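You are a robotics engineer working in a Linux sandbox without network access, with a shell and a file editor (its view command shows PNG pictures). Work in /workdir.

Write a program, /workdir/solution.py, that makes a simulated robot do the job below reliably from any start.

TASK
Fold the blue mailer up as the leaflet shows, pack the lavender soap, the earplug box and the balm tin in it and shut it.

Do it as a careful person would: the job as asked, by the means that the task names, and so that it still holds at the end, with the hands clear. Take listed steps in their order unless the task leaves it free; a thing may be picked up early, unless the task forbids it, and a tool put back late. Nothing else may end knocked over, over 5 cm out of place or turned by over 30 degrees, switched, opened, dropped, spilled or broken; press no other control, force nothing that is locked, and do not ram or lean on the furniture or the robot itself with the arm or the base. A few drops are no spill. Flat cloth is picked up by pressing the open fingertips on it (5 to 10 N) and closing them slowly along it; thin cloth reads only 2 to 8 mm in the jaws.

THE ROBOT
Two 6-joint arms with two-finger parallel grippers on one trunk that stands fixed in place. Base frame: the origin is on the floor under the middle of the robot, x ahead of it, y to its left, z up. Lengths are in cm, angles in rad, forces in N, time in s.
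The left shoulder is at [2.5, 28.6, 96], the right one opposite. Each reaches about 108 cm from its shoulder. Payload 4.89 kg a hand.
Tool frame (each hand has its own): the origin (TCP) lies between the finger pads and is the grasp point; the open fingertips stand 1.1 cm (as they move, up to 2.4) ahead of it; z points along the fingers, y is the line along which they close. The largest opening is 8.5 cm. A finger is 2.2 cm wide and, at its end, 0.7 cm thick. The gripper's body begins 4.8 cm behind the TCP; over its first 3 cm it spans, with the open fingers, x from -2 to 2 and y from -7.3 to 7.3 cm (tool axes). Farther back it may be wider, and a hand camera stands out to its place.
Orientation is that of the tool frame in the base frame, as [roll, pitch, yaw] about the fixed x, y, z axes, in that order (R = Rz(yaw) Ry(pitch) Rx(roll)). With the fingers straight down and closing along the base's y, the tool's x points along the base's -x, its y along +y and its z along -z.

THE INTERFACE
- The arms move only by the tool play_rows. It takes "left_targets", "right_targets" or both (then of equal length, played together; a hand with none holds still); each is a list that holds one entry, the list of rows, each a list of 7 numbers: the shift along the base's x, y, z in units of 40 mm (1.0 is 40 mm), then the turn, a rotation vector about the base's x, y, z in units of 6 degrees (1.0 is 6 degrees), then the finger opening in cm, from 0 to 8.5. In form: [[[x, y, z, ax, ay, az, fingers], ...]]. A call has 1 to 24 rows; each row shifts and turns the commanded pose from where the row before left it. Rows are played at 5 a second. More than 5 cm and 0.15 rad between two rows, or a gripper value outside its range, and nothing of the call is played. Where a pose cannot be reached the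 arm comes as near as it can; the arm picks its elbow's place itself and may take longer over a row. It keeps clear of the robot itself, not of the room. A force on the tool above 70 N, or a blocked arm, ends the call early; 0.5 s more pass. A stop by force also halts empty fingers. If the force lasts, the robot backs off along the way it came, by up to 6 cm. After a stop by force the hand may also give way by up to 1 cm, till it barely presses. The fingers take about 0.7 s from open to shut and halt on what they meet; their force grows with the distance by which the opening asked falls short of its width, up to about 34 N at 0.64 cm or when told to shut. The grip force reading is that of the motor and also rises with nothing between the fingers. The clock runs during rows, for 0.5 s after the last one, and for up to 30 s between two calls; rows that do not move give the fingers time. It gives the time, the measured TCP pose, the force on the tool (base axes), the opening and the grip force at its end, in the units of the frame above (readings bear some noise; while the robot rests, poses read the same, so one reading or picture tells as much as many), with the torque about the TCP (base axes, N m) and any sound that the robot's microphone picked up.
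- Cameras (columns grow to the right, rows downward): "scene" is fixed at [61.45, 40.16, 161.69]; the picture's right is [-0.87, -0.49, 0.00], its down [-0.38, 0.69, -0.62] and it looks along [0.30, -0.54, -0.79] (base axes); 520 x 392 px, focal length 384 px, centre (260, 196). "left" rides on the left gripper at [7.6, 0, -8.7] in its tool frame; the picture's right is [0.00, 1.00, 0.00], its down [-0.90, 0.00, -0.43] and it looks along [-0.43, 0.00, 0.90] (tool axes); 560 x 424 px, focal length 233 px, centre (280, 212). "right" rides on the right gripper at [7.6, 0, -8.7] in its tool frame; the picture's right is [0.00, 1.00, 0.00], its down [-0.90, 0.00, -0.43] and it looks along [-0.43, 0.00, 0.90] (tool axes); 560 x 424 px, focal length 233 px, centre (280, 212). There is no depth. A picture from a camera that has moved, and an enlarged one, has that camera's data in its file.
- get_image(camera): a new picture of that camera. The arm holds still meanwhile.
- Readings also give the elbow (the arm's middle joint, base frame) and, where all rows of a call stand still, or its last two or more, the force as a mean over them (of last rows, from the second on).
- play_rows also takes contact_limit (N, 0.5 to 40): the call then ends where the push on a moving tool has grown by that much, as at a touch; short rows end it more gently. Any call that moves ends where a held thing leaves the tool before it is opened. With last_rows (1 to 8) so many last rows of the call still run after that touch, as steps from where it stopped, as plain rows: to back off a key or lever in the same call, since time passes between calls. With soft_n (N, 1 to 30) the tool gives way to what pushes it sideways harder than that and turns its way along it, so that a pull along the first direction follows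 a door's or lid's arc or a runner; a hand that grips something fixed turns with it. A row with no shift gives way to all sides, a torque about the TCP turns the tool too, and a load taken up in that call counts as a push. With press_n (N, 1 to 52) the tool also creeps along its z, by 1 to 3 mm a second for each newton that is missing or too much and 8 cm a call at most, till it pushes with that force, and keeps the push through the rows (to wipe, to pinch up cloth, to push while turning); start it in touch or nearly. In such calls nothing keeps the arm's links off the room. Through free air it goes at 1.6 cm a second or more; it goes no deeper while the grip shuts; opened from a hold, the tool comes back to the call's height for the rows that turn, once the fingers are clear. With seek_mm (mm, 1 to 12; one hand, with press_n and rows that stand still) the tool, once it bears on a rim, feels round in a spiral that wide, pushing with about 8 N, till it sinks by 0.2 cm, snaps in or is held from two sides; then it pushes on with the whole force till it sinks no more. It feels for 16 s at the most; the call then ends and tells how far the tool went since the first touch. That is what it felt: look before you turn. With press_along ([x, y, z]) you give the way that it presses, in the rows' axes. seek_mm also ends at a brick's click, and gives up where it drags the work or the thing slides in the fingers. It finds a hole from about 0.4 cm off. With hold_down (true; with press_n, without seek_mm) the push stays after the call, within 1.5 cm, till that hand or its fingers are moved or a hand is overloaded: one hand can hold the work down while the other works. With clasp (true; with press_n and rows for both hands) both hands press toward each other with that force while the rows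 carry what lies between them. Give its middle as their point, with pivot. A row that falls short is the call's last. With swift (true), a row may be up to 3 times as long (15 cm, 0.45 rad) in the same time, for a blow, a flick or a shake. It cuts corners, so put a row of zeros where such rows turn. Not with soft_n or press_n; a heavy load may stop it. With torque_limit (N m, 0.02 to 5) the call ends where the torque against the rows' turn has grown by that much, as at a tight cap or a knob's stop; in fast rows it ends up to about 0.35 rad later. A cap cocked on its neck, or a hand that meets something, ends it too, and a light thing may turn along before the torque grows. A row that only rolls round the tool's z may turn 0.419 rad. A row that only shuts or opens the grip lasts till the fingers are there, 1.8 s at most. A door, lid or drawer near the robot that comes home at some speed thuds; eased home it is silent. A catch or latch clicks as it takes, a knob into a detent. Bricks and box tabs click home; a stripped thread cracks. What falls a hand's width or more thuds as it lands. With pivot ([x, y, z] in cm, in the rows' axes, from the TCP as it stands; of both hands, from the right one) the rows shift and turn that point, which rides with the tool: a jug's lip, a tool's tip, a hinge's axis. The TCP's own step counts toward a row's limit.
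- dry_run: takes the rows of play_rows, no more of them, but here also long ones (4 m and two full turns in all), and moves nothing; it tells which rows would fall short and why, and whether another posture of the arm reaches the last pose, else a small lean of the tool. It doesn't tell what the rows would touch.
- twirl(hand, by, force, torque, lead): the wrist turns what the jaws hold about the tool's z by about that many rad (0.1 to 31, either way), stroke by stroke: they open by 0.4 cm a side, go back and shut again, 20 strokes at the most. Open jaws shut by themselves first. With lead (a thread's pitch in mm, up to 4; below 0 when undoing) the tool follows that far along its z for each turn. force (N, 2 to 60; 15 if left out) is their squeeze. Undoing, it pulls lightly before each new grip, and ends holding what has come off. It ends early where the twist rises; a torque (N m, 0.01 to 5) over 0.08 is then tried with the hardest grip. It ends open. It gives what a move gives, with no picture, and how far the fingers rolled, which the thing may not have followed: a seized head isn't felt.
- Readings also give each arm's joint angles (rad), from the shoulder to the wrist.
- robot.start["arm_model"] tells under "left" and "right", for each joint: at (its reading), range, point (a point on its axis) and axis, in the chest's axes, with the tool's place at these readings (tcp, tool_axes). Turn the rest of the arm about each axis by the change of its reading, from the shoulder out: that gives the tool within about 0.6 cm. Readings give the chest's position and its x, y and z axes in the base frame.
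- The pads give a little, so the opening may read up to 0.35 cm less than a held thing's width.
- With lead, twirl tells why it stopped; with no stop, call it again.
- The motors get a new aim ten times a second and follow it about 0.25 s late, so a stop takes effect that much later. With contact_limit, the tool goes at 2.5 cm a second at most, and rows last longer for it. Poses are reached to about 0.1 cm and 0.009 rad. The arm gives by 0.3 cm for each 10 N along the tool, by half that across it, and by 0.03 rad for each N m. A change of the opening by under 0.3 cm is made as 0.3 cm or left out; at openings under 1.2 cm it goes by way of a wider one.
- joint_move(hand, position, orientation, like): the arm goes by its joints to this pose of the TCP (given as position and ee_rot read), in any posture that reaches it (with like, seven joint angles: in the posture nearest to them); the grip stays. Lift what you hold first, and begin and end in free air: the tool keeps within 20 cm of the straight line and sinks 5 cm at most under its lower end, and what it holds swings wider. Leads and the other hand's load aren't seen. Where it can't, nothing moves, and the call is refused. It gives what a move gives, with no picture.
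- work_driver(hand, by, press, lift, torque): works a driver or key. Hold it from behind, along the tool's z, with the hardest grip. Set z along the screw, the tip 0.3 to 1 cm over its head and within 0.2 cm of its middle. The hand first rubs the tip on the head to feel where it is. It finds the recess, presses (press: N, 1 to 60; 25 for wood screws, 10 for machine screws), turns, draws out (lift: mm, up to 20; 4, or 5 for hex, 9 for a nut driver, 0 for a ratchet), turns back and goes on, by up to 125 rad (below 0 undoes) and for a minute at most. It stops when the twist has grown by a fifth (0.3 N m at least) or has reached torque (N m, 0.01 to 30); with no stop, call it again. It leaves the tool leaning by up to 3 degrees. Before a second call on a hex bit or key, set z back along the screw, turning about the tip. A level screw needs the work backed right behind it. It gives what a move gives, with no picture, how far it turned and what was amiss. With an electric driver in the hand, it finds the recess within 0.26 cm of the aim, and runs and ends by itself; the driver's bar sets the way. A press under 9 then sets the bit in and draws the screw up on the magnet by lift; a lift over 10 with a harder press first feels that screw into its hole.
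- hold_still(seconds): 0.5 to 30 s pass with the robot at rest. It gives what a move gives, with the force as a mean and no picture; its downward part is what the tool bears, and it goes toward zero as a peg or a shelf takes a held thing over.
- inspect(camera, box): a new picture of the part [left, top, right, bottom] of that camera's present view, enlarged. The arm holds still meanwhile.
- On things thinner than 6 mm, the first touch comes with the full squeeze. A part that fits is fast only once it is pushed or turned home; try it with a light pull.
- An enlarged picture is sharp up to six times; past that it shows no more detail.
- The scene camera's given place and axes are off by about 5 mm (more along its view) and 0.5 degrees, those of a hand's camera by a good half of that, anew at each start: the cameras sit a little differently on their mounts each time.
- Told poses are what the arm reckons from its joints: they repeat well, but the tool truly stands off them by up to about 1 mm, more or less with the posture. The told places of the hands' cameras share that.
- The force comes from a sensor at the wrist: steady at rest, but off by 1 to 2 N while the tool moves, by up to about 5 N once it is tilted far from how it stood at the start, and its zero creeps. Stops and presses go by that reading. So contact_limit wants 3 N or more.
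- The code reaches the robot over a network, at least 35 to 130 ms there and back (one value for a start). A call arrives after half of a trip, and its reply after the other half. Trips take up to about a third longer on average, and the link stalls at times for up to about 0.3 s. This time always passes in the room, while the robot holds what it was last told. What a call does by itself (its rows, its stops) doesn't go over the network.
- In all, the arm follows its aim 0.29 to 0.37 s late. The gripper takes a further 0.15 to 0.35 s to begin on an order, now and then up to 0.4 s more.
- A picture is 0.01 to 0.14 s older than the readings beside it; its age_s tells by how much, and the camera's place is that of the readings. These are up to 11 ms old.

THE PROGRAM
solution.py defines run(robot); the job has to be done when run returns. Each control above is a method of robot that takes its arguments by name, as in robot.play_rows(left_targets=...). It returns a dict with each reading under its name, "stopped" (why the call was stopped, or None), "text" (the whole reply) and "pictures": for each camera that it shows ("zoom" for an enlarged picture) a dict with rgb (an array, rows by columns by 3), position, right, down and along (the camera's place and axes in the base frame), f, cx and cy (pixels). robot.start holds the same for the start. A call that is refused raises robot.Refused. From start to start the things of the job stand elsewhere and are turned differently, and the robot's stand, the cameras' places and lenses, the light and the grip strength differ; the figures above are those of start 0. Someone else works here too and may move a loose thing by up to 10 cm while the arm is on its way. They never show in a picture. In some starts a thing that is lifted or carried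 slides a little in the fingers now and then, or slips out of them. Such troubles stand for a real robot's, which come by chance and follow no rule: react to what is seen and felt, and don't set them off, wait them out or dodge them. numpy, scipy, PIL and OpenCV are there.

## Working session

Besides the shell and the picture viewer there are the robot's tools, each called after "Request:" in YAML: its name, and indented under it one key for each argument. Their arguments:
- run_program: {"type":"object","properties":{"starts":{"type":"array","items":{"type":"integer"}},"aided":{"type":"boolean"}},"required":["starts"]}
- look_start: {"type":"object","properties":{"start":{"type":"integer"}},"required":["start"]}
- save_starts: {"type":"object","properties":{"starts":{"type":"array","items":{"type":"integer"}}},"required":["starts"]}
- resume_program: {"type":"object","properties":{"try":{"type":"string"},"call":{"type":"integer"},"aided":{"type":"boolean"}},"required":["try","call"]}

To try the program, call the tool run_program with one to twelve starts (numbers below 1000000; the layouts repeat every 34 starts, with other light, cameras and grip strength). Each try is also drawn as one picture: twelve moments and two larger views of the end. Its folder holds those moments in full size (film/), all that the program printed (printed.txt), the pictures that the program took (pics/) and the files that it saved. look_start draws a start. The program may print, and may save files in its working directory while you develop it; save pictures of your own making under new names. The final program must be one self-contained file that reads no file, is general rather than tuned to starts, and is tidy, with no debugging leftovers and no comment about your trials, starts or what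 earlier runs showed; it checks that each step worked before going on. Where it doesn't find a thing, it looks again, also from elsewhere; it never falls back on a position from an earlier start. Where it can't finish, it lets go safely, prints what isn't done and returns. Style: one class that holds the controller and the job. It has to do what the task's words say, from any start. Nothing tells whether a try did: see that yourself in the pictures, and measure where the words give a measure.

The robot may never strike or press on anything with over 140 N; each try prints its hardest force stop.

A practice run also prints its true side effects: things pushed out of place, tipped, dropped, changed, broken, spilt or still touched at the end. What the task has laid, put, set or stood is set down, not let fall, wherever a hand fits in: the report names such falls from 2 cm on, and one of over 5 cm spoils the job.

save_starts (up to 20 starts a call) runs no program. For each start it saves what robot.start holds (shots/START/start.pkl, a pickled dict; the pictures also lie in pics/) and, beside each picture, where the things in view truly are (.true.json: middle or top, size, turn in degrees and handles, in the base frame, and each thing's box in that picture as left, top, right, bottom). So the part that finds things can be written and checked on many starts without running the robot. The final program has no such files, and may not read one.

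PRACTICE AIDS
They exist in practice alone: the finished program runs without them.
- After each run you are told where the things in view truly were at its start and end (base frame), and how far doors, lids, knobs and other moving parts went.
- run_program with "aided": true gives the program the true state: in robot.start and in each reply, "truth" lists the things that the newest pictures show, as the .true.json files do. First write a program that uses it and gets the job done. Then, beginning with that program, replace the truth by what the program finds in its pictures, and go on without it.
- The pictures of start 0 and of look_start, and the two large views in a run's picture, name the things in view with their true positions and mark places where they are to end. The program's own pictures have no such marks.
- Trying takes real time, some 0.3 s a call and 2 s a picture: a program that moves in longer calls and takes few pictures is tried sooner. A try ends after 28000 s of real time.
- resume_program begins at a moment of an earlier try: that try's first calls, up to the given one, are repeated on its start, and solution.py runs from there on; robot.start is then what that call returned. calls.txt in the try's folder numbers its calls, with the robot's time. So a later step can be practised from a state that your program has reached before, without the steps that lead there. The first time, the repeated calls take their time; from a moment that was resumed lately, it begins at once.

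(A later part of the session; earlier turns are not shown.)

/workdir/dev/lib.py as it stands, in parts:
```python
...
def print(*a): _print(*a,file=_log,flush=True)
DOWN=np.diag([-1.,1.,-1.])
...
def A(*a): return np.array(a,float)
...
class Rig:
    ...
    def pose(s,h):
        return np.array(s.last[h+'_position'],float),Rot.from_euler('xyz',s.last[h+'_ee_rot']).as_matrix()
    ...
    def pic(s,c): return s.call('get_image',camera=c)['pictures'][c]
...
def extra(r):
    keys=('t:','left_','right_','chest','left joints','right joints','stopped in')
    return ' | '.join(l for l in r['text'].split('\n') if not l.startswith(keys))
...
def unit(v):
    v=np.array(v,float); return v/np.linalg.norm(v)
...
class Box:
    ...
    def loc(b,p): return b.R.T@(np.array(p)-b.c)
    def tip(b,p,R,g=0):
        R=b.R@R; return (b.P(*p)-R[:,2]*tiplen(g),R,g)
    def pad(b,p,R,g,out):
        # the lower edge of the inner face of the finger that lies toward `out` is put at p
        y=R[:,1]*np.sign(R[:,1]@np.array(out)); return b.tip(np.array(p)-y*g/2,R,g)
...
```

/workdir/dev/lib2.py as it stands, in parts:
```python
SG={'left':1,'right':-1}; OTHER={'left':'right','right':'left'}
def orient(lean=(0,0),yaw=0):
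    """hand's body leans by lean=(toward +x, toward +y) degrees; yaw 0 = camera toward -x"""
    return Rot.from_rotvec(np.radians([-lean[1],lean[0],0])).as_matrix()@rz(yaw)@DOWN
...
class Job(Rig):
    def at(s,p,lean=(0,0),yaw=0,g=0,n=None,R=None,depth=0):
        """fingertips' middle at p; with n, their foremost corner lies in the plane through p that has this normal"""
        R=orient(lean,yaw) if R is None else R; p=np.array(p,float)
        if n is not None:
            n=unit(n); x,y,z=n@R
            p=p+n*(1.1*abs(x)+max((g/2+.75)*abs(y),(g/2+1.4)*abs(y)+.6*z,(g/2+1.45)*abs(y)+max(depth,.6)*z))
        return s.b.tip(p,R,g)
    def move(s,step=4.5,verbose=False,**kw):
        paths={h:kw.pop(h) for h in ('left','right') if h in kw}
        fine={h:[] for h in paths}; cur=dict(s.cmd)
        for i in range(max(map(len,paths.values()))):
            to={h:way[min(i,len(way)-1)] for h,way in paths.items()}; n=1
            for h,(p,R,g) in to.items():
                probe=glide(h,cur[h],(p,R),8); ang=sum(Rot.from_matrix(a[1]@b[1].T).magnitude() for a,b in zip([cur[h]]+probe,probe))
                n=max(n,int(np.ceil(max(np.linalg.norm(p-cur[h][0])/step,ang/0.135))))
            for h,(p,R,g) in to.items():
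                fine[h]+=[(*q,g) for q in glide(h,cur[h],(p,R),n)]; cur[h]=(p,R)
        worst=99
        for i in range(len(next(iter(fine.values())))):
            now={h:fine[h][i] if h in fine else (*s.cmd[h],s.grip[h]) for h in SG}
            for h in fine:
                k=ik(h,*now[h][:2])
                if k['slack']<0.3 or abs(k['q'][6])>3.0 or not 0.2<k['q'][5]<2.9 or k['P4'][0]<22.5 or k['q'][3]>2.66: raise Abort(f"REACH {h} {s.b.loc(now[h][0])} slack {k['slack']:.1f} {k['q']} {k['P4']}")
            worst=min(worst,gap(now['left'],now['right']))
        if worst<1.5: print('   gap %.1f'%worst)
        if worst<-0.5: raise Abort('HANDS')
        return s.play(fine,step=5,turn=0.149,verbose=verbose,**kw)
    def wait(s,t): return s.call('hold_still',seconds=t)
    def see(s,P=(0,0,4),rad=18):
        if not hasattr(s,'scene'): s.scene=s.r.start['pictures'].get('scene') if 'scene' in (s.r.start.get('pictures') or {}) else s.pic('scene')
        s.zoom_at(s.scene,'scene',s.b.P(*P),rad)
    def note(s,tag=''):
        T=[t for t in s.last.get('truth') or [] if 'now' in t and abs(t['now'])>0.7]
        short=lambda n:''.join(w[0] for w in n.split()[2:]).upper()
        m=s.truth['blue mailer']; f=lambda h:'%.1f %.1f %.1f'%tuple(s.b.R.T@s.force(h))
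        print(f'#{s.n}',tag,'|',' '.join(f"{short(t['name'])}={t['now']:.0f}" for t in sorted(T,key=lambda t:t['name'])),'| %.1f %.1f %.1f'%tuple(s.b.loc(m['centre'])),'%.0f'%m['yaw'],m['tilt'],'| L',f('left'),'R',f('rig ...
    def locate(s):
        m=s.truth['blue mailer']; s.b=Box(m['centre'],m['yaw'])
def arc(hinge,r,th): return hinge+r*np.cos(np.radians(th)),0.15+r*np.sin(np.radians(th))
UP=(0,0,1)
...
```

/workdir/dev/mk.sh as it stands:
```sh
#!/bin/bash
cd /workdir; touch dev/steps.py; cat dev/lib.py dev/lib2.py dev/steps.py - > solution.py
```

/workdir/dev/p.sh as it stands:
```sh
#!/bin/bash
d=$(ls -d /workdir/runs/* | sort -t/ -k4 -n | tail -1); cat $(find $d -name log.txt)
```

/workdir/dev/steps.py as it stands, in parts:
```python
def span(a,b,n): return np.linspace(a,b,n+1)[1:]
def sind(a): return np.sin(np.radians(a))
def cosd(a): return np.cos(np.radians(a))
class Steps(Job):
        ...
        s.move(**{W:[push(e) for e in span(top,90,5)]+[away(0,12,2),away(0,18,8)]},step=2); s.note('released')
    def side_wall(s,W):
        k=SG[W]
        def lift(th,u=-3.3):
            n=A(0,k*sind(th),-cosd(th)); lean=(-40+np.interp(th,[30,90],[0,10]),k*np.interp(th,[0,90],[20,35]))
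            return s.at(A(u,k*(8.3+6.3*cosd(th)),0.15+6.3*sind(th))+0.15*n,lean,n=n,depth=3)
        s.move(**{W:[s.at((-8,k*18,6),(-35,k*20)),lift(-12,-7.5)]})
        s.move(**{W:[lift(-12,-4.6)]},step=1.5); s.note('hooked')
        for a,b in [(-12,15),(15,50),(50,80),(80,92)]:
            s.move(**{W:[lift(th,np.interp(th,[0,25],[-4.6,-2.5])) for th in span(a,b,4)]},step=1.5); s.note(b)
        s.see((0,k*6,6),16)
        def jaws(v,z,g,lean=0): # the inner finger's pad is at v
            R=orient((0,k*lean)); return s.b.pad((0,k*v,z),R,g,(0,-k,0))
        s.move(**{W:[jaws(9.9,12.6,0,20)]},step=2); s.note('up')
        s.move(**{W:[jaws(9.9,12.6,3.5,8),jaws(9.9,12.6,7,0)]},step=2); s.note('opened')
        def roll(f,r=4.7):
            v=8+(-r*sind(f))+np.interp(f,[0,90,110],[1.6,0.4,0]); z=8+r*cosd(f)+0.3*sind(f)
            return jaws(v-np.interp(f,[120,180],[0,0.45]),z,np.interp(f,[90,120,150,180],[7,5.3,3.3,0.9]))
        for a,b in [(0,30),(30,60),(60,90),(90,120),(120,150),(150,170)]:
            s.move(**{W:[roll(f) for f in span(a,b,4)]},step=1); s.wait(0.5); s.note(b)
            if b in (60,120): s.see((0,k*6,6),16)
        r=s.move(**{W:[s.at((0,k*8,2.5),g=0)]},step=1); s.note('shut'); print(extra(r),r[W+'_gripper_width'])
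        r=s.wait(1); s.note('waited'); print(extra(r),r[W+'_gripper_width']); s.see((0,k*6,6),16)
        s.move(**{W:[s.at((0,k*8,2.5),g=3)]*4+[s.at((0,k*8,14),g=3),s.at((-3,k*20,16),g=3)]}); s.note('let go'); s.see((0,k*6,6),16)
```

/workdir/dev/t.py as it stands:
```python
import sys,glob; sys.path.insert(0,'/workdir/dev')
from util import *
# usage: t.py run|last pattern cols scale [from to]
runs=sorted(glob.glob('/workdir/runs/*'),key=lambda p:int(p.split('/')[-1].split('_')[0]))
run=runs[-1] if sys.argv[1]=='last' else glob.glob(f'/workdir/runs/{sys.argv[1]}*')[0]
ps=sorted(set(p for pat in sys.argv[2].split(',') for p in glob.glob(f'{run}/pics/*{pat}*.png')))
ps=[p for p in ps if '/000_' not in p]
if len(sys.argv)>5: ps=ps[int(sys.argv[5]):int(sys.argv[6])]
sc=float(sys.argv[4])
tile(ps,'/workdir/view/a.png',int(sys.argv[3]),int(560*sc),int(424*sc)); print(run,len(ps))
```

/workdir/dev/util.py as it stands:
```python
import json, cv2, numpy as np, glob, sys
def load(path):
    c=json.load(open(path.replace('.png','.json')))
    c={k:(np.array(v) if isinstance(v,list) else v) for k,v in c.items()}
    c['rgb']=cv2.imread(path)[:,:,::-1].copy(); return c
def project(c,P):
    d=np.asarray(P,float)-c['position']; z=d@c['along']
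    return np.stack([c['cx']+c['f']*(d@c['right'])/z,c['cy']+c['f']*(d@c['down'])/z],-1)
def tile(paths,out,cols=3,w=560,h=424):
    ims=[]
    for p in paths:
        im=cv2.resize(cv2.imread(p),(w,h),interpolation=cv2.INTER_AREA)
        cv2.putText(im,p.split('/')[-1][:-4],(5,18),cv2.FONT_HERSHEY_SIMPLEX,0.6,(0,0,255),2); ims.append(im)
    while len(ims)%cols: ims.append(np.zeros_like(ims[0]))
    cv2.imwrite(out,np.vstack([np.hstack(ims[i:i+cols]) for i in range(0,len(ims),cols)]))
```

View /workdir/view/a.png

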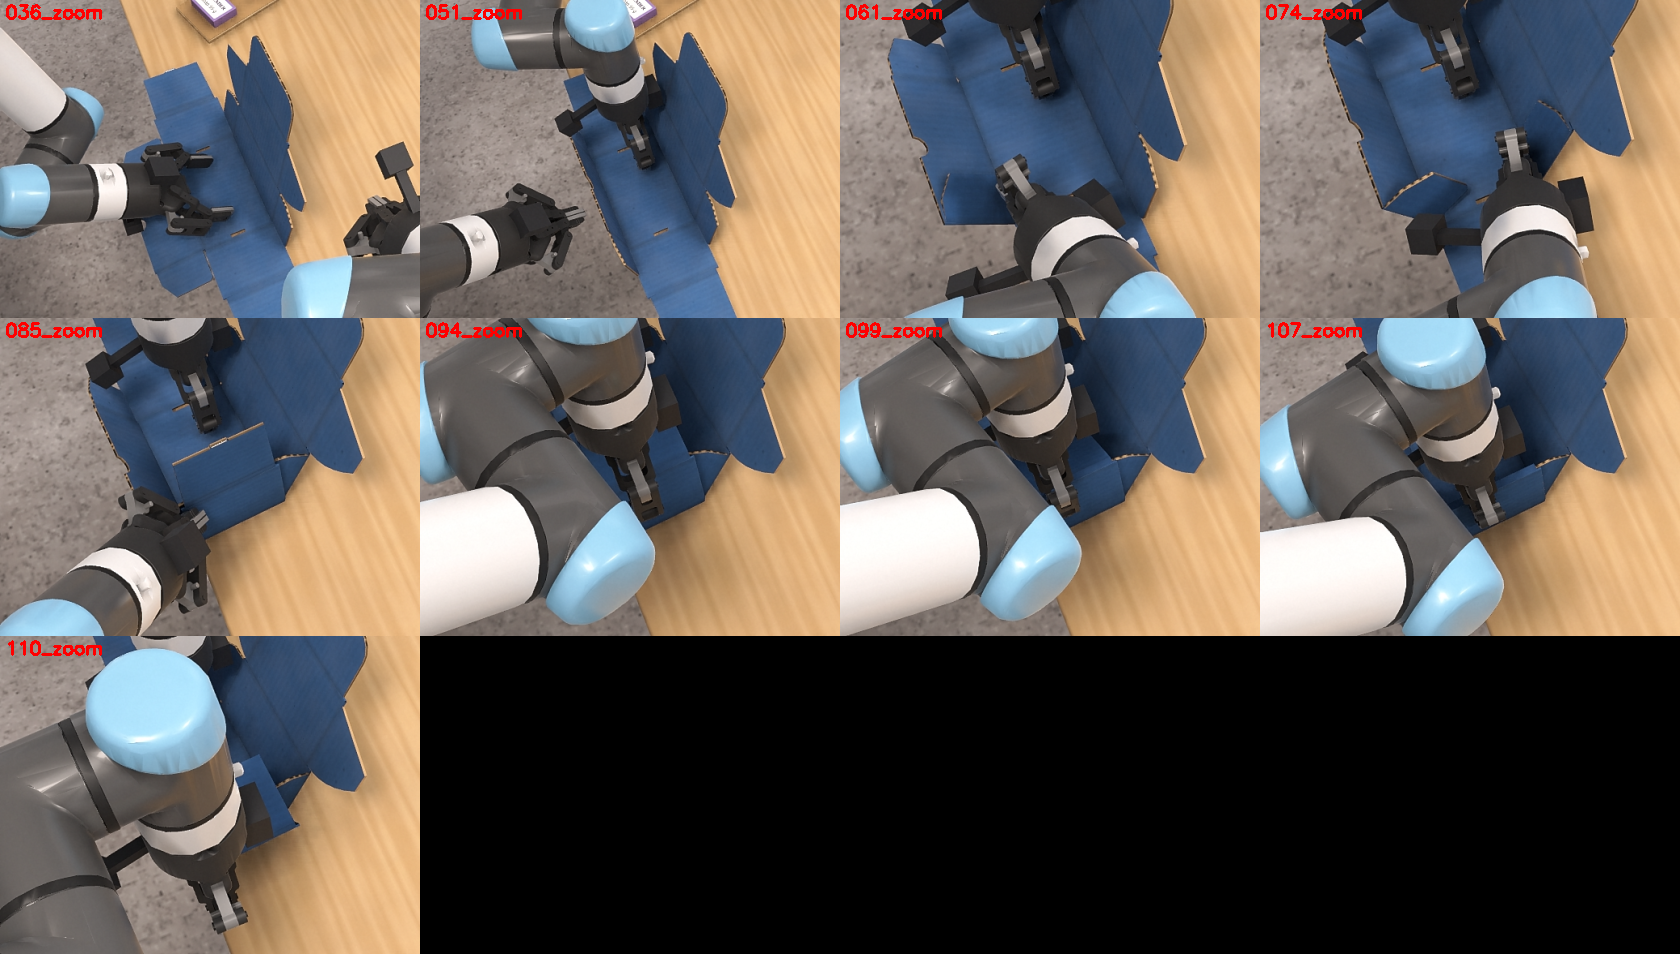

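```bash
cd /workdir; python3 - <<'E'
s=open('dev/steps.py').read()
a=s.index("    def side_wall(")
s=s[:a]+'''    def side_wall(s,W):
        k=SG[W]
        def lift(th,u=-3.3):
            n=A(0,k*sind(th),-cosd(th)); lean=(-40+np.interp(th,[30,90],[0,10]),k*np.interp(th,[0,90],[20,35]))
            return s.at(A(u,k*(8.3+6.3*cosd(th)),0.15+6.3*sind(th))+0.15*n,lean,n=n,depth=np.interp(th,[30,60],[1.2,3]))
        s.move(**{W:[s.at((-8,k*18,6),(-35,k*20)),lift(-14,-7.5)]})
        s.move(**{W:[lift(-14,-4.9)]},step=1.5); s.note('hooked')
        for a,b in [(-14,15),(15,50),(50,92)]:
            s.move(**{W:[lift(th,np.interp(th,[25,55],[-4.9,-2.5])) for th in span(a,b,5)]},step=1.5); s.note(b)
        def jaws(v,z,g,lean=0): # the inner finger's pad is at v
            R=orient((0,k*lean)); return s.b.pad((0,k*v,z),R,g,(0,-k,0))
        s.move(**{W:[jaws(9.9,12.6,0,20)]},step=2)
        s.move(**{W:[jaws(9.9,12.6,3.5,8),jaws(9.9,12.6,7,0)]},step=2); s.note('opened')
        def roll(f,r=4.7):
            v=8+(-r*sind(f))+np.interp(f,[0,90,110],[1.6,0.4,0]); z=8+r*cosd(f)+0.3*sind(f)
            return jaws(v-np.interp(f,[120,180],[0,0.45]),z,np.interp(f,[90,120,150,180],[7,5.3,3.3,0.9]))
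        for a,b in [(0,90),(90,120),(120,150)]:
            s.move(**{W:[roll(f) for f in span(a,b,6)]},step=1); s.wait(0.5); s.note(b)
    def say(s,r,h,tag):
        s.note(tag); print('    ',extra(r),r[h+'_gripper_width'],r[h+'_grip_force'],s.b.loc(s.pose(h)[0]))
'''
open('dev/steps.py','w').write(s)
E
sed -n 58,62p runs/021_start20/calls.txt; dev/mk.sh <<'E'
@guard
def run(robot):
    s=Steps(robot); s.locate(); s.grip['right']=0
    s.side_wall('right'); W='right'; k=-1
    def jaws(v,z,g): return s.b.pad((0,k*v,z),DOWN,g,(0,-k,0))
    for z,g in [(3,3.3),(2,3.3),(1.5,3.0),(1.5,2.5),(1.5,2.0),(1.5,1.5),(1.5,1.0),(1.5,0.3)]:
        r=s.move(**{W:[jaws(8.5-max(g,0.9),z,g)]*2},step=1); s.say(r,W,(z,g))
        if g in(3.0,1.5): s.pic('left'); s.pic('right')
    s.say(s.wait(1),W,'waited')
    s.move(**{W:[s.at((0,k*8,1.5),g=3)]*4+[s.at((0,k*8,14),g=3),s.at((-3,k*20,16),g=3)]}); s.note('let go'); s.see((0,k*6,6),16); s.pic('right')
E
```

```text
58 109.9 s inspect
59 115.5 s hold_still
60 118.7 s play_rows
61 121.5 s play_rows
62 122.7 s play_rows
```

Request:
resume_program:
  try: "021_start20"
  call: 60
  aided: true

```text
start 20: the program ran to its end; ended at 161 s after 30 calls; force stops 0; side effects: post is still touched; post left side is still touched; picture: runs/022_start20/film.png
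truly, at the start (base frame, cm): blue mailer middle [73.8, -1.8, 74.1], turned -88.0 degrees; lavender soap middle [71.4, 28.8, 75.8], turned -73.0 degrees; blue mailer inside top [74.2, -1.8, 74.3], turned -88.0 degrees; earplug box middle [79.9, 31.3, 75.7], turned -73.0 degrees; balm tin middle [69.3, -37.4, 75.7], turned -158.0 degrees; blue mailer right front ear middle [65.3, -12.3, 74.1], turned to -0.0 degrees (shut 90.0, open 0.0); blue mailer left inner wall middle [73.3, 18.6, 74.2], turned to -0.0 degrees (shut 90.0, open 0.0); blue mailer front wall middle [64.9, -2.1, 74.1], turned to 0.0 degrees (shut 90.0, open 0.0); long cork mat middle [75.5, 29.9, 74.4], turned 17.0 degrees; blue mailer right wall top middle [74.3, -18.2, 74.1], turned to 0.0 degrees (shut 90.0, open 0.0); blue mailer left front ear middle [64.7, 8.2, 74.1], turned to -0.0 degrees (shut 90.0, open 0.0); blue mailer right inner wall middle [74.4, -22.3, 74.1], turned to 0.0 degrees (shut 90.0, open 0.0); blue mailer left wall top middle [73.4, 14.5, 74.2], turned to 0.0 degrees (shut 90.0, open 0.0); blue mailer right outer wall middle [74.2, -14.0, 74.1], turned to -0.0 degrees (shut 90.0, open 0.0); small cork mat middle [69.3, -37.4, 74.4], turned -68.0 degrees; blue mailer left outer wall middle [73.5, 10.4, 74.2], turned to 0.0 degrees (shut 90.0, open 0.0)
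truly, at the end (base frame, cm): blue mailer middle [61.5, -4.7, 74.1], turned -87.0 degrees; lavender soap middle [71.4, 28.8, 75.8], turned -73.0 degrees; blue mailer inside top [61.9, -4.6, 74.3], turned -87.0 degrees; earplug box middle [79.9, 31.3, 75.7], turned -73.0 degrees; balm tin middle [69.3, -37.4, 75.7], turned -158.0 degrees; blue mailer left outer wall middle [60.8, 7.5, 74.1], turned to -0.0 degrees (shut 90.0, open 0.0); blue mailer left back ear middle [67.8, 6.0, 77.4], turned to -1.3 degrees (shut 90.0, open 0.0); blue mailer left wall top middle [60.5, 11.7, 74.1], turned to 0.2 degrees (shut 90.0, open 0.0); blue mailer left front ear middle [54.0, 5.2, 77.4], turned to 0.0 degrees (shut 90.0, open 0.0); blue mailer back wall middle [68.5, -4.2, 77.6], turned to 61.8 degrees (shut 90.0, open 0.0); blue mailer front wall middle [54.6, -5.1, 77.5], turned to 62.5 degrees (shut 90.0, open 0.0); blue mailer left inner wall middle [60.3, 15.8, 74.2], turned to 0.0 degrees (shut 90.0, open 0.0); blue mailer left lid wing middle [72.0, 6.0, 85.2], turned to -0.3 degrees (shut 90.0, open 0.0); blue mailer lid middle [72.6, -4.0, 85.4], turned to 0.5 degrees (shut 90.0, open 0.0); blue mailer right inner wall middle [62.0, -12.3, 78.2], turned to 99.2 degrees (shut 90.0, open 0.0); blue mailer right wall top middle [62.0, -12.7, 81.9], turned to 80.2 degrees (shut 90.0, open 0.0)
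truly, parts that move: blue mailer right front ear turns from 90 (shut) to 0 (open) degrees: -0 at the start, -0 to 172 on the way, 90.2 at the end; blue mailer left inner wall turns from 90 (shut) to 0 (open) degrees: -0 at the start, -0 to 0.1 on the way, 0 at the end; blue mailer front wall turns from 90 (shut) to 0 (open) degrees: 0 at the start, -9.1 to 134 on the way, 62.5 at the end; blue mailer right wall top turns from 90 (shut) to 0 (open) degrees: 0 at the start, 0 to 97.5 on the way, 80.2 at the end; blue mailer left front ear turns from 90 (shut) to 0 (open) degrees: -0 at the start, -0 to -0 on the way, 0 at the end; blue mailer right inner wall turns from 90 (shut) to 0 (open) degrees: 0 at the start, 0 to 100.3 on the way, 99.2 at the end; blue mailer left wall top turns from 90 (shut) to 0 (open) degrees: 0 at the start, 0 to 0.2 on the way, 0.2 at the end; blue mailer right outer wall turns from 90 (shut) to 0 (open) degrees: -0 at the start, -0 to 98.8 on the way, 90.4 at the end
```

```bash
cd /workdir; dev/p.sh; python3 dev/t.py last zoom,left,right 3 0.9
```

```text
#2 hooked | BW=62 FW=62 LBE=-1 RFE=102 | 0.0 0.0 0.1 -89 0 | L -1.5 2.0 20.8 R -5.1 -1.8 -1.0
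#3 15 | BW=62 FW=62 LBE=-1 RFE=102 ROW=11 | 0.0 0.0 0.1 -89 0 | L -1.2 2.2 20.9 R -6.2 0.0 -5.2
#4 50 | BW=62 FW=62 LBE=-1 RFE=102 ROW=50 | 0.6 -0.3 0.1 -86 0 | L 0.5 0.7 20.5 R -1.6 -1.9 -1.7
#5 92 | BW=62 FW=62 LBE=-1 RBE=101 RFE=102 ROW=93 | 0.6 -0.2 0.1 -86 0 | L 0.7 0.4 20.1 R -0.4 -2.5 -1.0
#7 opened | BW=62 FW=62 LBE=-1 RFE=102 RIW=3 ROW=88 RWT=4 | 0.6 -0.2 0.1 -86 0 | L 1.8 1.0 20.5 R 0.0 0.0 -0.1
#9 90 | BW=62 FW=63 LBE=-1 RBE=110 RFE=111 RIW=12 ROW=99 RWT=62 | 0.6 -0.2 0.1 -86 0 | L 2.0 1.7 20.4 R 0.7 -0.5 3.8
#11 120 | BW=62 FW=63 LBE=-1 RBE=103 RFE=104 RIW=20 ROW=96 RWT=93 | 0.6 -0.2 0.1 -86 0 | L 1.3 1.0 20.4 R 0.8 0.4 3.9
#13 150 | BW=62 FW=62 LBE=-1 RBE=96 RFE=96 RIW=50 ROW=93 RWT=97 | 0.6 -0.2 0.1 -86 0 | L 1.8 0.8 20.3 R 0.3 1.0 2.1
#14 (3, 3.3) | BW=62 FW=62 LBE=-1 RBE=95 RFE=95 RIW=55 ROW=92 RWT=97 | 0.6 -0.2 0.1 -86 0 | L 1.6 0.9 20.2 R -0.3 -1.6 3.6
      3.41 1.9 [ 0.04 -6.97  5.43]
#15 (2, 3.3) | BW=62 FW=62 LBE=-1 RBE=96 RFE=96 RIW=59 ROW=93 RWT=97 | 0.6 -0.2 0.1 -86 0 | L 1.5 1.1 20.4 R 0.5 -3.2 4.6
      3.43 2.9 [ 0.08 -6.98  4.55]
#16 (1.5, 3.0) | BW=62 FW=62 LBE=-1 RBE=94 RFE=94 RIW=62 ROW=92 RWT=98 | 0.6 -0.2 0.1 -86 0 | L 1.8 1.2 20.1 R -2.0 -2.9 9.7
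      3.19 7.0 [ 0.06 -7.1   4.25]
#19 (1.5, 2.5) | BW=62 FW=62 LBE=-1 RBE=93 RFE=93 RIW=70 ROW=91 RWT=92 | 0.6 -0.2 0.1 -86 0 | L 1.7 0.9 20.5 R 0.7 -2.5 7.5
      2.88 15.3 [ 0.07 -7.33  4.29]
#20 (1.5, 2.0) | BW=62 FW=62 LBE=-1 RBE=91 RFE=91 RIW=83 ROW=90 RWT=84 | 0.6 -0.2 0.1 -86 0 | L 1.7 1.2 20.3 R 1.7 -1.7 9.6
      2.45 15.9 [ 0.08 -7.61  4.32]
#21 (1.5, 1.5) | BW=62 FW=62 LBE=-1 RBE=90 RFE=90 RIW=95 ROW=90 RWT=76 | 0.6 -0.2 0.1 -86 0 | L 2.0 1.3 19.8 R -0.4 -1.7 9.4
      1.97 16.7 [ 0.06 -7.85  4.34]
#24 (1.5, 1.0) | BW=62 FW=62 LBE=-1 RBE=90 RFE=90 RIW=100 ROW=90 RWT=80 | 0.6 -0.2 0.1 -86 0 | L 1.7 1.3 20.3 R 0.0 -4.4 5.6
     heard: click 1.03 4.1 [ 0.09 -8.21  4.13]
#25 (1.5, 0.3) | BW=62 FW=62 LBE=-1 RBE=90 RFE=90 RIW=100 ROW=90 RWT=80 | 0.5 -0.2 0.1 -86 0 | L 1.6 1.9 20.2 R -1.7 -10.6 6.2
      1.01 28.3 [-0.   -8.16  4.16]
#26 waited | BW=62 FW=62 LBE=-1 RBE=90 RFE=90 RIW=100 ROW=90 RWT=80 | 0.5 -0.2 0.1 -86 0 | L 1.3 1.7 20.1 R -2.2 -10.0 6.2
      1.01 28.5 [-0.   -8.16  4.15]
#27 let go | BW=62 FW=62 LBE=-1 RIW=99 RWT=80 | 0.5 -0.2 0.1 -87 0 | L 1.1 1.8 20.7 R 0.4 0.7 -0.5
/workdir/runs/022_start20 6
```

View /workdir/view/a.png

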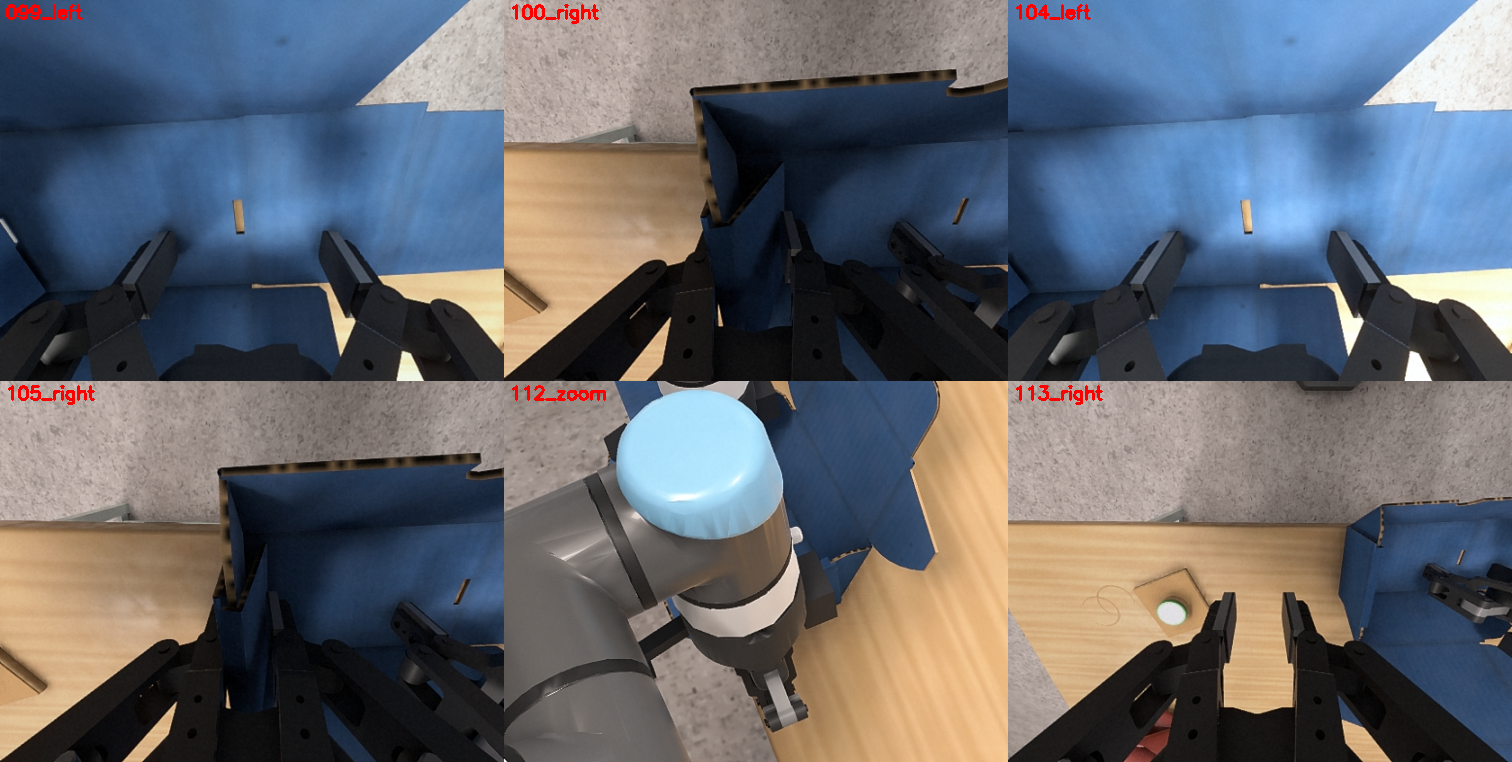

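```bash
cd /workdir
tail -2 runs/022_start20/calls.txt; python3 - <<'E'
s=open('dev/lib2.py').read()
s=s.replace("""        T=[t for t in s.last.get('truth') or [] if 'now' in t and abs(t['now'])>0.7]
""","""        T=[t for t in s.last.get('truth') or [] if 'now' in t and abs(t['now'])>2.5]
""")
open('dev/lib2.py','w').write(s)
E
dev/mk.sh <<'E'
@guard
def run(robot):
    s=Steps(robot); s.locate(); W='right'; H='left'; k=-1
    hold=lambda u,z:s.at((u,8,z),(0,0),0,8.5,n=UP)
    s.move(left=[hold(1.7,1.5),hold(-0.7,1.5)]); s.move(left=[hold(-0.7,-0.9)],step=0.6); s.note('held'); s.locate()
    def front(th): return s.at((-5.3-6.3*cosd(th),-4,6.3*sind(th)),(-35,-20),n=(-sind(th),0,-cosd(th)))
    s.move(right=[s.at((-13,-12,14),(-20,-20)),front(45)])
    for th in (75,85,90,93,96,85,60):
        s.move(right=[front(th)],step=1); s.wait(0.5); s.note(th)
    def back(th): return s.at((5.3+6.3*cosd(th),-5,6.3*sind(th)),(30,-40),-90,n=(sind(th),0,-cosd(th)))
    s.move(right=[s.at((-12,-18,12),(-10,-30)),s.at((14,-22,10),(20,-40),-90),s.at((14,-8,4),(30,-40),-90),back(45)])
    for th in (75,85,90,93,96,85,60):
        s.move(right=[back(th)],step=1); s.wait(0.5); s.note(th)
    s.move(right=[s.at((14,-8,4),(30,-40),-90),s.at((14,-22,10),(20,-40),-90),s.at((-2,-22,16),(0,-20),0),s.at((0,-8,11),(-10,-15),0)])
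    for z in (8.2,7.9,7.6,7.2,9):
        r=s.move(right=[s.at((0,-8,z),(-10,-5),0,n=UP)],step=1); s.say(r,W,z)
    s.move(right=[s.at((0,-14,18),(0,-25),-90,8.5)]); s.pic('right'); s.see((0,-6,6),16); s.note()
E
```

```text
89 161.3 s inspect
90 161.4 s get_image
```

Request:
resume_program:
  try: "022_start20"
  call: 90
  aided: true

```text
start 20: the program ran to its end; ended at 197 s after 25 calls; force stops 1, the hardest at 71 N; side effects: post is still touched; post left side is still touched; post back is still touched; post right dust is still touched; picture: runs/023_start20/film.png
truly, at the start (base frame, cm): blue mailer middle [73.8, -1.8, 74.1], turned -88.0 degrees; lavender soap middle [71.4, 28.8, 75.8], turned -73.0 degrees; blue mailer inside top [74.2, -1.8, 74.3], turned -88.0 degrees; earplug box middle [79.9, 31.3, 75.7], turned -73.0 degrees; balm tin middle [69.3, -37.4, 75.7], turned -158.0 degrees; blue mailer right front ear middle [65.3, -12.3, 74.1], turned to -0.0 degrees (shut 90.0, open 0.0); blue mailer left inner wall middle [73.3, 18.6, 74.2], turned to -0.0 degrees (shut 90.0, open 0.0); blue mailer front wall middle [64.9, -2.1, 74.1], turned to 0.0 degrees (shut 90.0, open 0.0); long cork mat middle [75.5, 29.9, 74.4], turned 17.0 degrees; blue mailer right wall top middle [74.3, -18.2, 74.1], turned to 0.0 degrees (shut 90.0, open 0.0); blue mailer left front ear middle [64.7, 8.2, 74.1], turned to -0.0 degrees (shut 90.0, open 0.0); blue mailer right inner wall middle [74.4, -22.3, 74.1], turned to 0.0 degrees (shut 90.0, open 0.0); blue mailer left wall top middle [73.4, 14.5, 74.2], turned to 0.0 degrees (shut 90.0, open 0.0); blue mailer right outer wall middle [74.2, -14.0, 74.1], turned to -0.0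 degrees (shut 90.0, open 0.0); small cork mat middle [69.3, -37.4, 74.4], turned -68.0 degrees; blue mailer left outer wall middle [73.5, 10.4, 74.2], turned to 0.0 degrees (shut 90.0, open 0.0)
truly, at the end (base frame, cm): blue mailer middle [62.0, -4.6, 75.6], turned -84.0 degrees; lavender soap middle [71.4, 28.8, 75.8], turned -73.0 degrees; blue mailer inside top [62.3, -4.6, 75.8], turned -84.0 degrees; earplug box middle [79.9, 31.3, 75.7], turned -73.0 degrees; balm tin middle [69.3, -37.4, 75.7], turned -158.0 degrees; blue mailer right back ear middle [66.0, -11.9, 80.9], turned to 89.4 degrees (shut 90.0, open 0.0); blue mailer left outer wall middle [60.7, 7.5, 74.8], turned to 2.6 degrees (shut 90.0, open 0.0); blue mailer left front ear middle [54.2, 5.1, 77.3], turned to 0.2 degrees (shut 90.0, open 0.0); blue mailer left back ear middle [66.4, 6.5, 79.2], turned to -1.8 degrees (shut 90.0, open 0.0); blue mailer right lid wing middle [70.2, -12.6, 89.5], turned to -18.7 degrees (shut 90.0, open 0.0); blue mailer back wall middle [67.5, -3.7, 80.2], turned to 74.0 degrees (shut 90.0, open 0.0); blue mailer right outer wall middle [62.2, -12.7, 80.0], turned to 89.5 degrees (shut 90.0, open 0.0); blue mailer left wall top middle [60.2, 11.6, 74.7], turned to 1.2 degrees (shut 90.0, open 0.0); blue mailer right wall top middle [61.6, -12.1, 83.9], turned to 74.9 degrees (shut 90.0, open 0.0); blue mailer front wall middle [55.2, -5.1, 78.2], turned to 73.1 degrees (shut 90.0, open 0.0); blue mailer lid middle [68.3, -2.9, 89.0], turned to 2.4 degrees (shut 90.0, open 0.0)
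truly, parts that move: blue mailer right front ear turns from 90 (shut) to 0 (open) degrees: -0 at the start, -0 to 111.2 on the way, 89.3 at the end; blue mailer left inner wall turns from 90 (shut) to 0 (open) degrees: -0 at the start, -0 to -0 on the way, 0 at the end; blue mailer front wall turns from 90 (shut) to 0 (open) degrees: 0 at the start, 0 to 74 on the way, 73.1 at the end; blue mailer right wall top turns from 90 (shut) to 0 (open) degrees: 0 at the start, 0 to 80.3 on the way, 74.9 at the end; blue mailer left front ear turns from 90 (shut) to 0 (open) degrees: -0 at the start, -0 to 0.2 on the way, 0.2 at the end; blue mailer right inner wall turns from 90 (shut) to 0 (open) degrees: 0 at the start, 0 to 104.3 on the way, 104.3 at the end; blue mailer left wall top turns from 90 (shut) to 0 (open) degrees: 0 at the start, 0 to 2.1 on the way, 1.2 at the end; blue mailer right outer wall turns from 90 (shut) to 0 (open) degrees: -0 at the start, -0 to 98.8 on the way, 89.5 at the end
```

```bash
cd /workdir; dev/p.sh; python3 dev/t.py last zoom,left,right 2 1
```

```text
#2 held | BW=62 FW=62 RIW=99 ROW=89 RWT=80 | -0.1 0.0 0.1 -86 0 | L -13.1 8.8 48.1 R 0.2 0.6 -0.5
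#5 75 | BW=62 FW=73 RFE=89 RIW=99 ROW=90 RWT=80 | 0.1 -0.0 0.1 -86 0 | L -12.0 8.2 47.9 R -3.4 -1.3 -0.8
#7 85 | BW=62 FW=73 RFE=89 RIW=99 ROW=89 RWT=80 | 0.7 -0.0 0.2 -84 0 | L -1.8 3.7 44.4 R -10.6 -5.5 -6.8
#9 90 | BW=62 FW=74 RFE=89 RIW=101 ROW=89 RWT=78 | 1.1 0.0 0.3 -83 1 | L 1.5 2.4 43.2 R -12.9 -7.9 -4.7
#11 93 | BW=62 FW=74 RFE=89 RIW=102 ROW=89 RWT=77 | 1.4 0.1 0.4 -82 1 | L 3.0 2.9 41.4 R -11.5 -7.4 -3.9
#13 96 | BW=62 FW=74 RFE=89 RIW=103 ROW=89 RWT=76 | 1.6 0.1 0.4 -81 2 | L 4.8 4.3 41.6 R -12.5 -8.6 -3.7
#15 85 | BW=62 FW=74 RFE=89 RIW=103 ROW=90 RWT=76 | 1.6 0.1 0.1 -81 0 | L 4.3 4.9 39.6 R -0.3 -0.8 -0.4
#17 60 | BW=62 FW=73 RFE=89 RIW=103 ROW=90 RWT=76 | 1.6 0.1 0.1 -81 0 | L 4.4 5.1 39.8 R -0.6 -1.2 -0.3
#20 75 | BW=74 FW=73 LOW=3 RBE=89 RIW=103 RLW=-10 ROW=90 RWT=76 | 1.2 0.1 1.3 -82 7 | L -11.6 8.8 56.0 R 11.9 -11.8 -15.9
#22 85 | BW=74 FW=73 LOW=3 RBE=89 RIW=103 RLW=-18 ROW=90 RWT=76 | 0.8 0.0 1.4 -83 10 | L -18.7 11.4 61.5 R 17.8 -15.5 -15.0
#24 90 | BW=74 FW=73 LOW=3 RBE=89 RIW=104 RLW=-21 ROW=90 RWT=75 | 0.6 -0.0 1.5 -84 11 | L -22.7 11.3 63.9 R 21.3 -17.0 -14.4
ABORT STOP stopped in row 1 (left hand): the force on the tool passed its limit at 71 N (the readings are from after the stop); the commanded pose is now the measured onestops so far: 1, the hardest at 71 N
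/workdir/runs/023_start20 1
```

View /workdir/view/a.png

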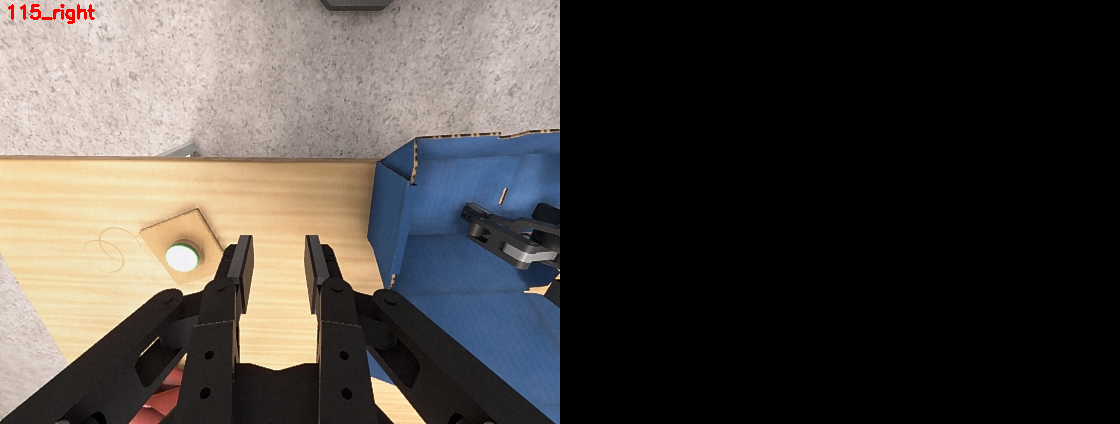

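```bash
cd /workdir
python3 - <<'E'
s=open('dev/lib2.py').read()
a=s.index("    def at("); b=s.index("    def move(")
s=s[:a]+'''    def at(s,p,lean=(0,0),yaw=0,g=0,n=None,R=None,edge=None):
        """fingertips' middle at p; with n, the fingers are shifted along n till they just touch the plane through p.
        edge=(direction, distance): the plane ends that far from p"""
        R=orient(lean,yaw) if R is None else R; p=np.array(p,float)
        if n is not None:
            n=unit(n); d=np.arange(0,5.01 if edge else 0.7,0.1); w=g/2+np.interp(d,[0,.55,.6,3,5],[.75,.75,1.4,1.45,3.2])
            F=np.vstack([np.c_[0*d+x,y*w,-d] for x in(-1.1,1.1) for y in(-1,1)])@R.T
            if edge: F=F[F@np.array(edge[0],float)<=edge[1]]
            p=p-n*(F@n).min()
        return s.b.tip(p,R,g)
'''+s[b:]
s=s.replace("    def wait(s,t)","""    def say(s,r,h,tag):
        s.note(tag); print('    ',extra(r),r[h+'_gripper_width'],r[h+'_grip_force'],s.b.loc(s.pose(h)[0]))
    def wait(s,t)""")
open('dev/lib2.py','w').write(s)
E
cat > dev/steps.py <<'E'
def span(a,b,n): return np.linspace(a,b,n+1)[1:]
def sind(a): return np.sin(np.radians(a))
def cosd(a): return np.cos(np.radians(a))
class Steps(Job):
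    def slide(s,goal,yaw):
        for i in range(3):
            s.locate(); g=Box(goal,yaw)
            if np.linalg.norm(s.b.c-g.c)<0.35 and abs(s.truth['blue mailer']['yaw']-yaw)<2: break
            g.c+=0.2*(g.c-s.b.c)
            two=lambda z:{h:[s.at((2,12*SG[h],z),(-10,20*SG[h]),n=UP)] for h in SG}
            s.move(**two(8)); s.move(**two(1.2)); s.move(**two(-0.25),step=0.5)
            s.b=g
            s.move(**two(-0.25),step=2.5); s.note('dragged')
            s.move(**two(4))
        s.locate()
    def back_wall(s,W='right',top=141):
        H=OTHER[W]; k=SG[W]
        hold=lambda u,z:s.at((u,0,z),(-54,0),0,8.5,n=UP)
        side=lambda v,z:s.at((26,k*v,z),(0,k*52),90*k,n=UP)
        s.move(**{H:[hold(-9.7,6),hold(-9.7,1.2)],W:[side(11,8),side(10,0.4)]})
        s.move(**{H:[hold(-9.7,-1.1)]},step=0.6); s.note('tipped')
        s.move(**{W:[side(5.6,0.4)]},step=1.5)
        s.move(**{H:[hold(-9.7,1.5),hold(0.3,1.5)]},step=2); s.move(**{H:[hold(0.3,-0.9)]},step=0.5); s.note('held')
        def push(th):
            f=lambda *y:np.interp(th,[60,100,118,128],y)
            u,z=arc(5.15,f(20,20,11,6.3),th); n=A(sind(th),0,-cosd(th)); v=f(4.8,4.2,2,1)
            return s.at(A(u,k*v,z)+0.15*n,(f(0,8,20,20),k*f(52,45,15,10)),90*k,n=n,edge=((0,k,0),6.8-v))
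        for a,b in [(12,45),(45,100),(100,128),(128,top-4),(top-4,top)]:
            s.move(**{W:[push(th) for th in span(a,b,6)]},step=2.5); s.note(b)
        s.wait(5)
        s.move(**{W:[push(th) for th in (128,118,109,100,90,80,72)]+[s.at((14,k*22,24),(0,k*45),90*k)]},step=4); s.note('released')
        s.move(**{H:[hold(0,4)]})
    def hold(s,H,z,u=1.7,lean=0): return s.at((u,SG[H]*8,z),(-lean,0),0,8.5,n=UP)
    def front_wall(s,W='right',top=141):
        H=OTHER[W]; k=SG[W]
        def push(th):
            r=np.interp(th,[0,55,135],[7.1,5.8,6.3]); out=A(-cosd(th),0,sind(th)); n=A(-sind(th),0,-cosd(th))
            return s.at(A(-5.15,k*3,0.15)+r*out+0.15*n,(np.interp(th,[0,90,135],[-38,-45,-25]),k*20),n=n,edge=(out,7.7-r))
        s.move(**{H:[s.at((-1,-k*8,8),g=8.5),s.hold(H,1.5)],W:[s.at((0,k*24,22),(0,k*30),45*k)]})
        s.move(**{W:[s.at((-14,k*5,10),(-25,k*20)),s.at((-14.8,k*3,3),(-36,k*20)),s.at((-14.8,k*3,-3.2),(-36,k*20))]})
        s.move(**{H:[s.hold(H,-0.9)]},step=0.5); s.move(**{W:[push(-12)]},step=1); s.note('held')
        for a,b in [(-12,40),(40,100),(100,132),(132,top)]:
            s.move(**{W:[push(th) for th in span(a,b,6)]},step=1.5); s.note(b)
        s.wait(5)
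        s.move(**{W:[push(th) for th in span(top,65,5)]},step=3); s.note('released')
        s.move(**{H:[s.hold(H,1.5),s.hold(H,1.5,0,8)]}); s.move(**{H:[s.hold(H,-0.9,0,8)]},step=0.6); s.note('held'); s.locate()
    def ear(s,W,end,wall=80,top=172):
        """end -1: front ear, +1: back ear"""
        k=SG[W]; inward=A(-end*sind(wall),0,cosd(wall)); out=A(0,k,0)
        hinge=A(end*(5.15+1.3*cosd(wall)),k*8.05,1.4)
        def push(e,r=3.4):
            n=sind(e)*out-cosd(e)*inward; n[2]=0; p=hinge+r*(cosd(e)*out+sind(e)*inward); p[2]=1.4
            swing=np.interp(e,[80,150],[0,12])
            return s.at(p+0.15*n,54*A(-end*sind(swing),k*cosd(swing)),k*end*swing,n=n)
        away=lambda u,v,z:s.at((u,k*v,z),(0,k*54))
        s.move(**{W:[away(end*9.5,17,9),away(end*9.5,12.5,2),push(-20)]})
        for a,b in [(-20,90),(90,top)]:
            s.move(**{W:[push(e) for e in span(a,b,8)]},step=1); s.note(b)
        s.wait(4)
        s.move(**{W:[push(e) for e in span(top,90,5)]+[away(0,12,2),away(0,18,8)]},step=2); s.note('released')
    def square_up(s,W,top=93):
        k=SG[W]
        def front(th): return s.at((-5.3-6.3*cosd(th),k*3,6.3*sind(th)),(-35,k*25),n=(-sind(th),0,-cosd(th)))
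        def back(th): return s.at((5.3+22.3*cosd(th),k*4,22.3*sind(th)),(5,k*45),n=(sind(th),0,-cosd(th)))
        s.move(**{W:[s.at((-11,k*16,12),(-20,k*30)),front(50)]})
        s.move(**{W:[front(th) for th in (70,85,top)]},step=1); s.note('front in')
        s.move(**{W:[front(70),s.at((-8,k*16,14),(-20,k*30)),s.at((2,k*18,24),(0,k*45)),s.at((17,k*14,22),(5,k*45)),back(58)]})
        s.move(**{W:[back(th) for th in (70,85,top+3)]},step=2); s.note('back in')
        s.move(**{W:[back(72),s.at((12,k*16,24),(5,k*45)),s.at((-2,k*20,20),(-10,k*30))]}); s.note('squared')
    def jaws(s,W,v,z,g,lean=0,u=-1): # the inner finger's pad is at v
        k=SG[W]; return s.b.pad((u,k*v,z),orient((-5,k*lean)),g,(0,-k,0))
    def side_wall(s,W):
        k=SG[W]
        def lift(th):
            u=np.interp(th,[60,90],[-4.5,-3]); n=A(0,k*sind(th),-cosd(th)); lean=(-40+np.interp(th,[30,90],[0,10]),k*np.interp(th,[0,90],[20,35]))
            return s.at(A(u,k*(8.3+6.3*cosd(th)),0.15+6.3*sind(th))+0.15*n,lean,n=n,edge=((-1,0,0),u+5.3))
        s.move(**{W:[s.at((-7.5,k*16,6),(-30,k*20)),s.at((-7.3,k*14.5,-3),(-38,k*20))]})
        s.move(**{W:[lift(-6)]},step=1.5); s.note('hooked')
        for a,b in [(-6,15),(15,50),(50,92)]:
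            s.move(**{W:[lift(th) for th in span(a,b,5)]},step=1.5); s.note(b)
        jaws=lambda *a:s.jaws(W,*a)
        s.move(**{W:[jaws(9.9,12.6,0,20),jaws(9.9,12.6,3.5,8),jaws(9.9,12.6,7,0)]},step=2); s.note('opened')
        def roll(f,r=4.7):
            v=8+(-r*sind(f))+np.interp(f,[0,90,110],[1.6,0.4,0]); z=8+r*cosd(f)+0.3*sind(f)
            return jaws(v-np.interp(f,[120,180],[0,0.45]),z,np.interp(f,[90,120,150],[7,5.3,3.3]))
        for a,b in [(0,90),(90,150)]:
            s.move(**{W:[roll(f) for f in span(a,b,8)]},step=1); s.note(b)
        r=s.move(**{W:[jaws(8.5-max(g,0.9),z,g) for z,g in [(3,3.3),(2,3.0),(1.8,2.5),(1.8,2.0),(1.8,1.5),(1.8,1.0),(1.8,0.3)] for _ in range(3)]},step=1); s.say(r,W,'shut')
E
cat > /tmp/main.py <<'E'
@guard
def run(robot):
    s=Steps(robot)
    s.slide((60.0,-4.5),-90)
    s.back_wall()
    s.front_wall()
    s.ear('right',-1); s.ear('right',1)
    s.square_up('right'); s.see()
    s.side_wall('right')
    s.move(left=[s.hold('left',10,0,8),s.at((-3,18,14),(-10,25))]); s.note('free'); s.locate(); s.see()
    s.square_up('left'); s.see()
    s.ear('left',-1,88); s.ear('left',1,88); s.see()
    s.side_wall('left'); s.see()
E
dev/mk.sh < /tmp/main.py; python3 dev/fake.py 60 -4.5 -90
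```

```text
      0.3 0.0 [-1.21 -7.75  4.21]
   gap 1.5
   gap 1.1
      0.3 0.0 [-1.21  7.75  4.21]
```

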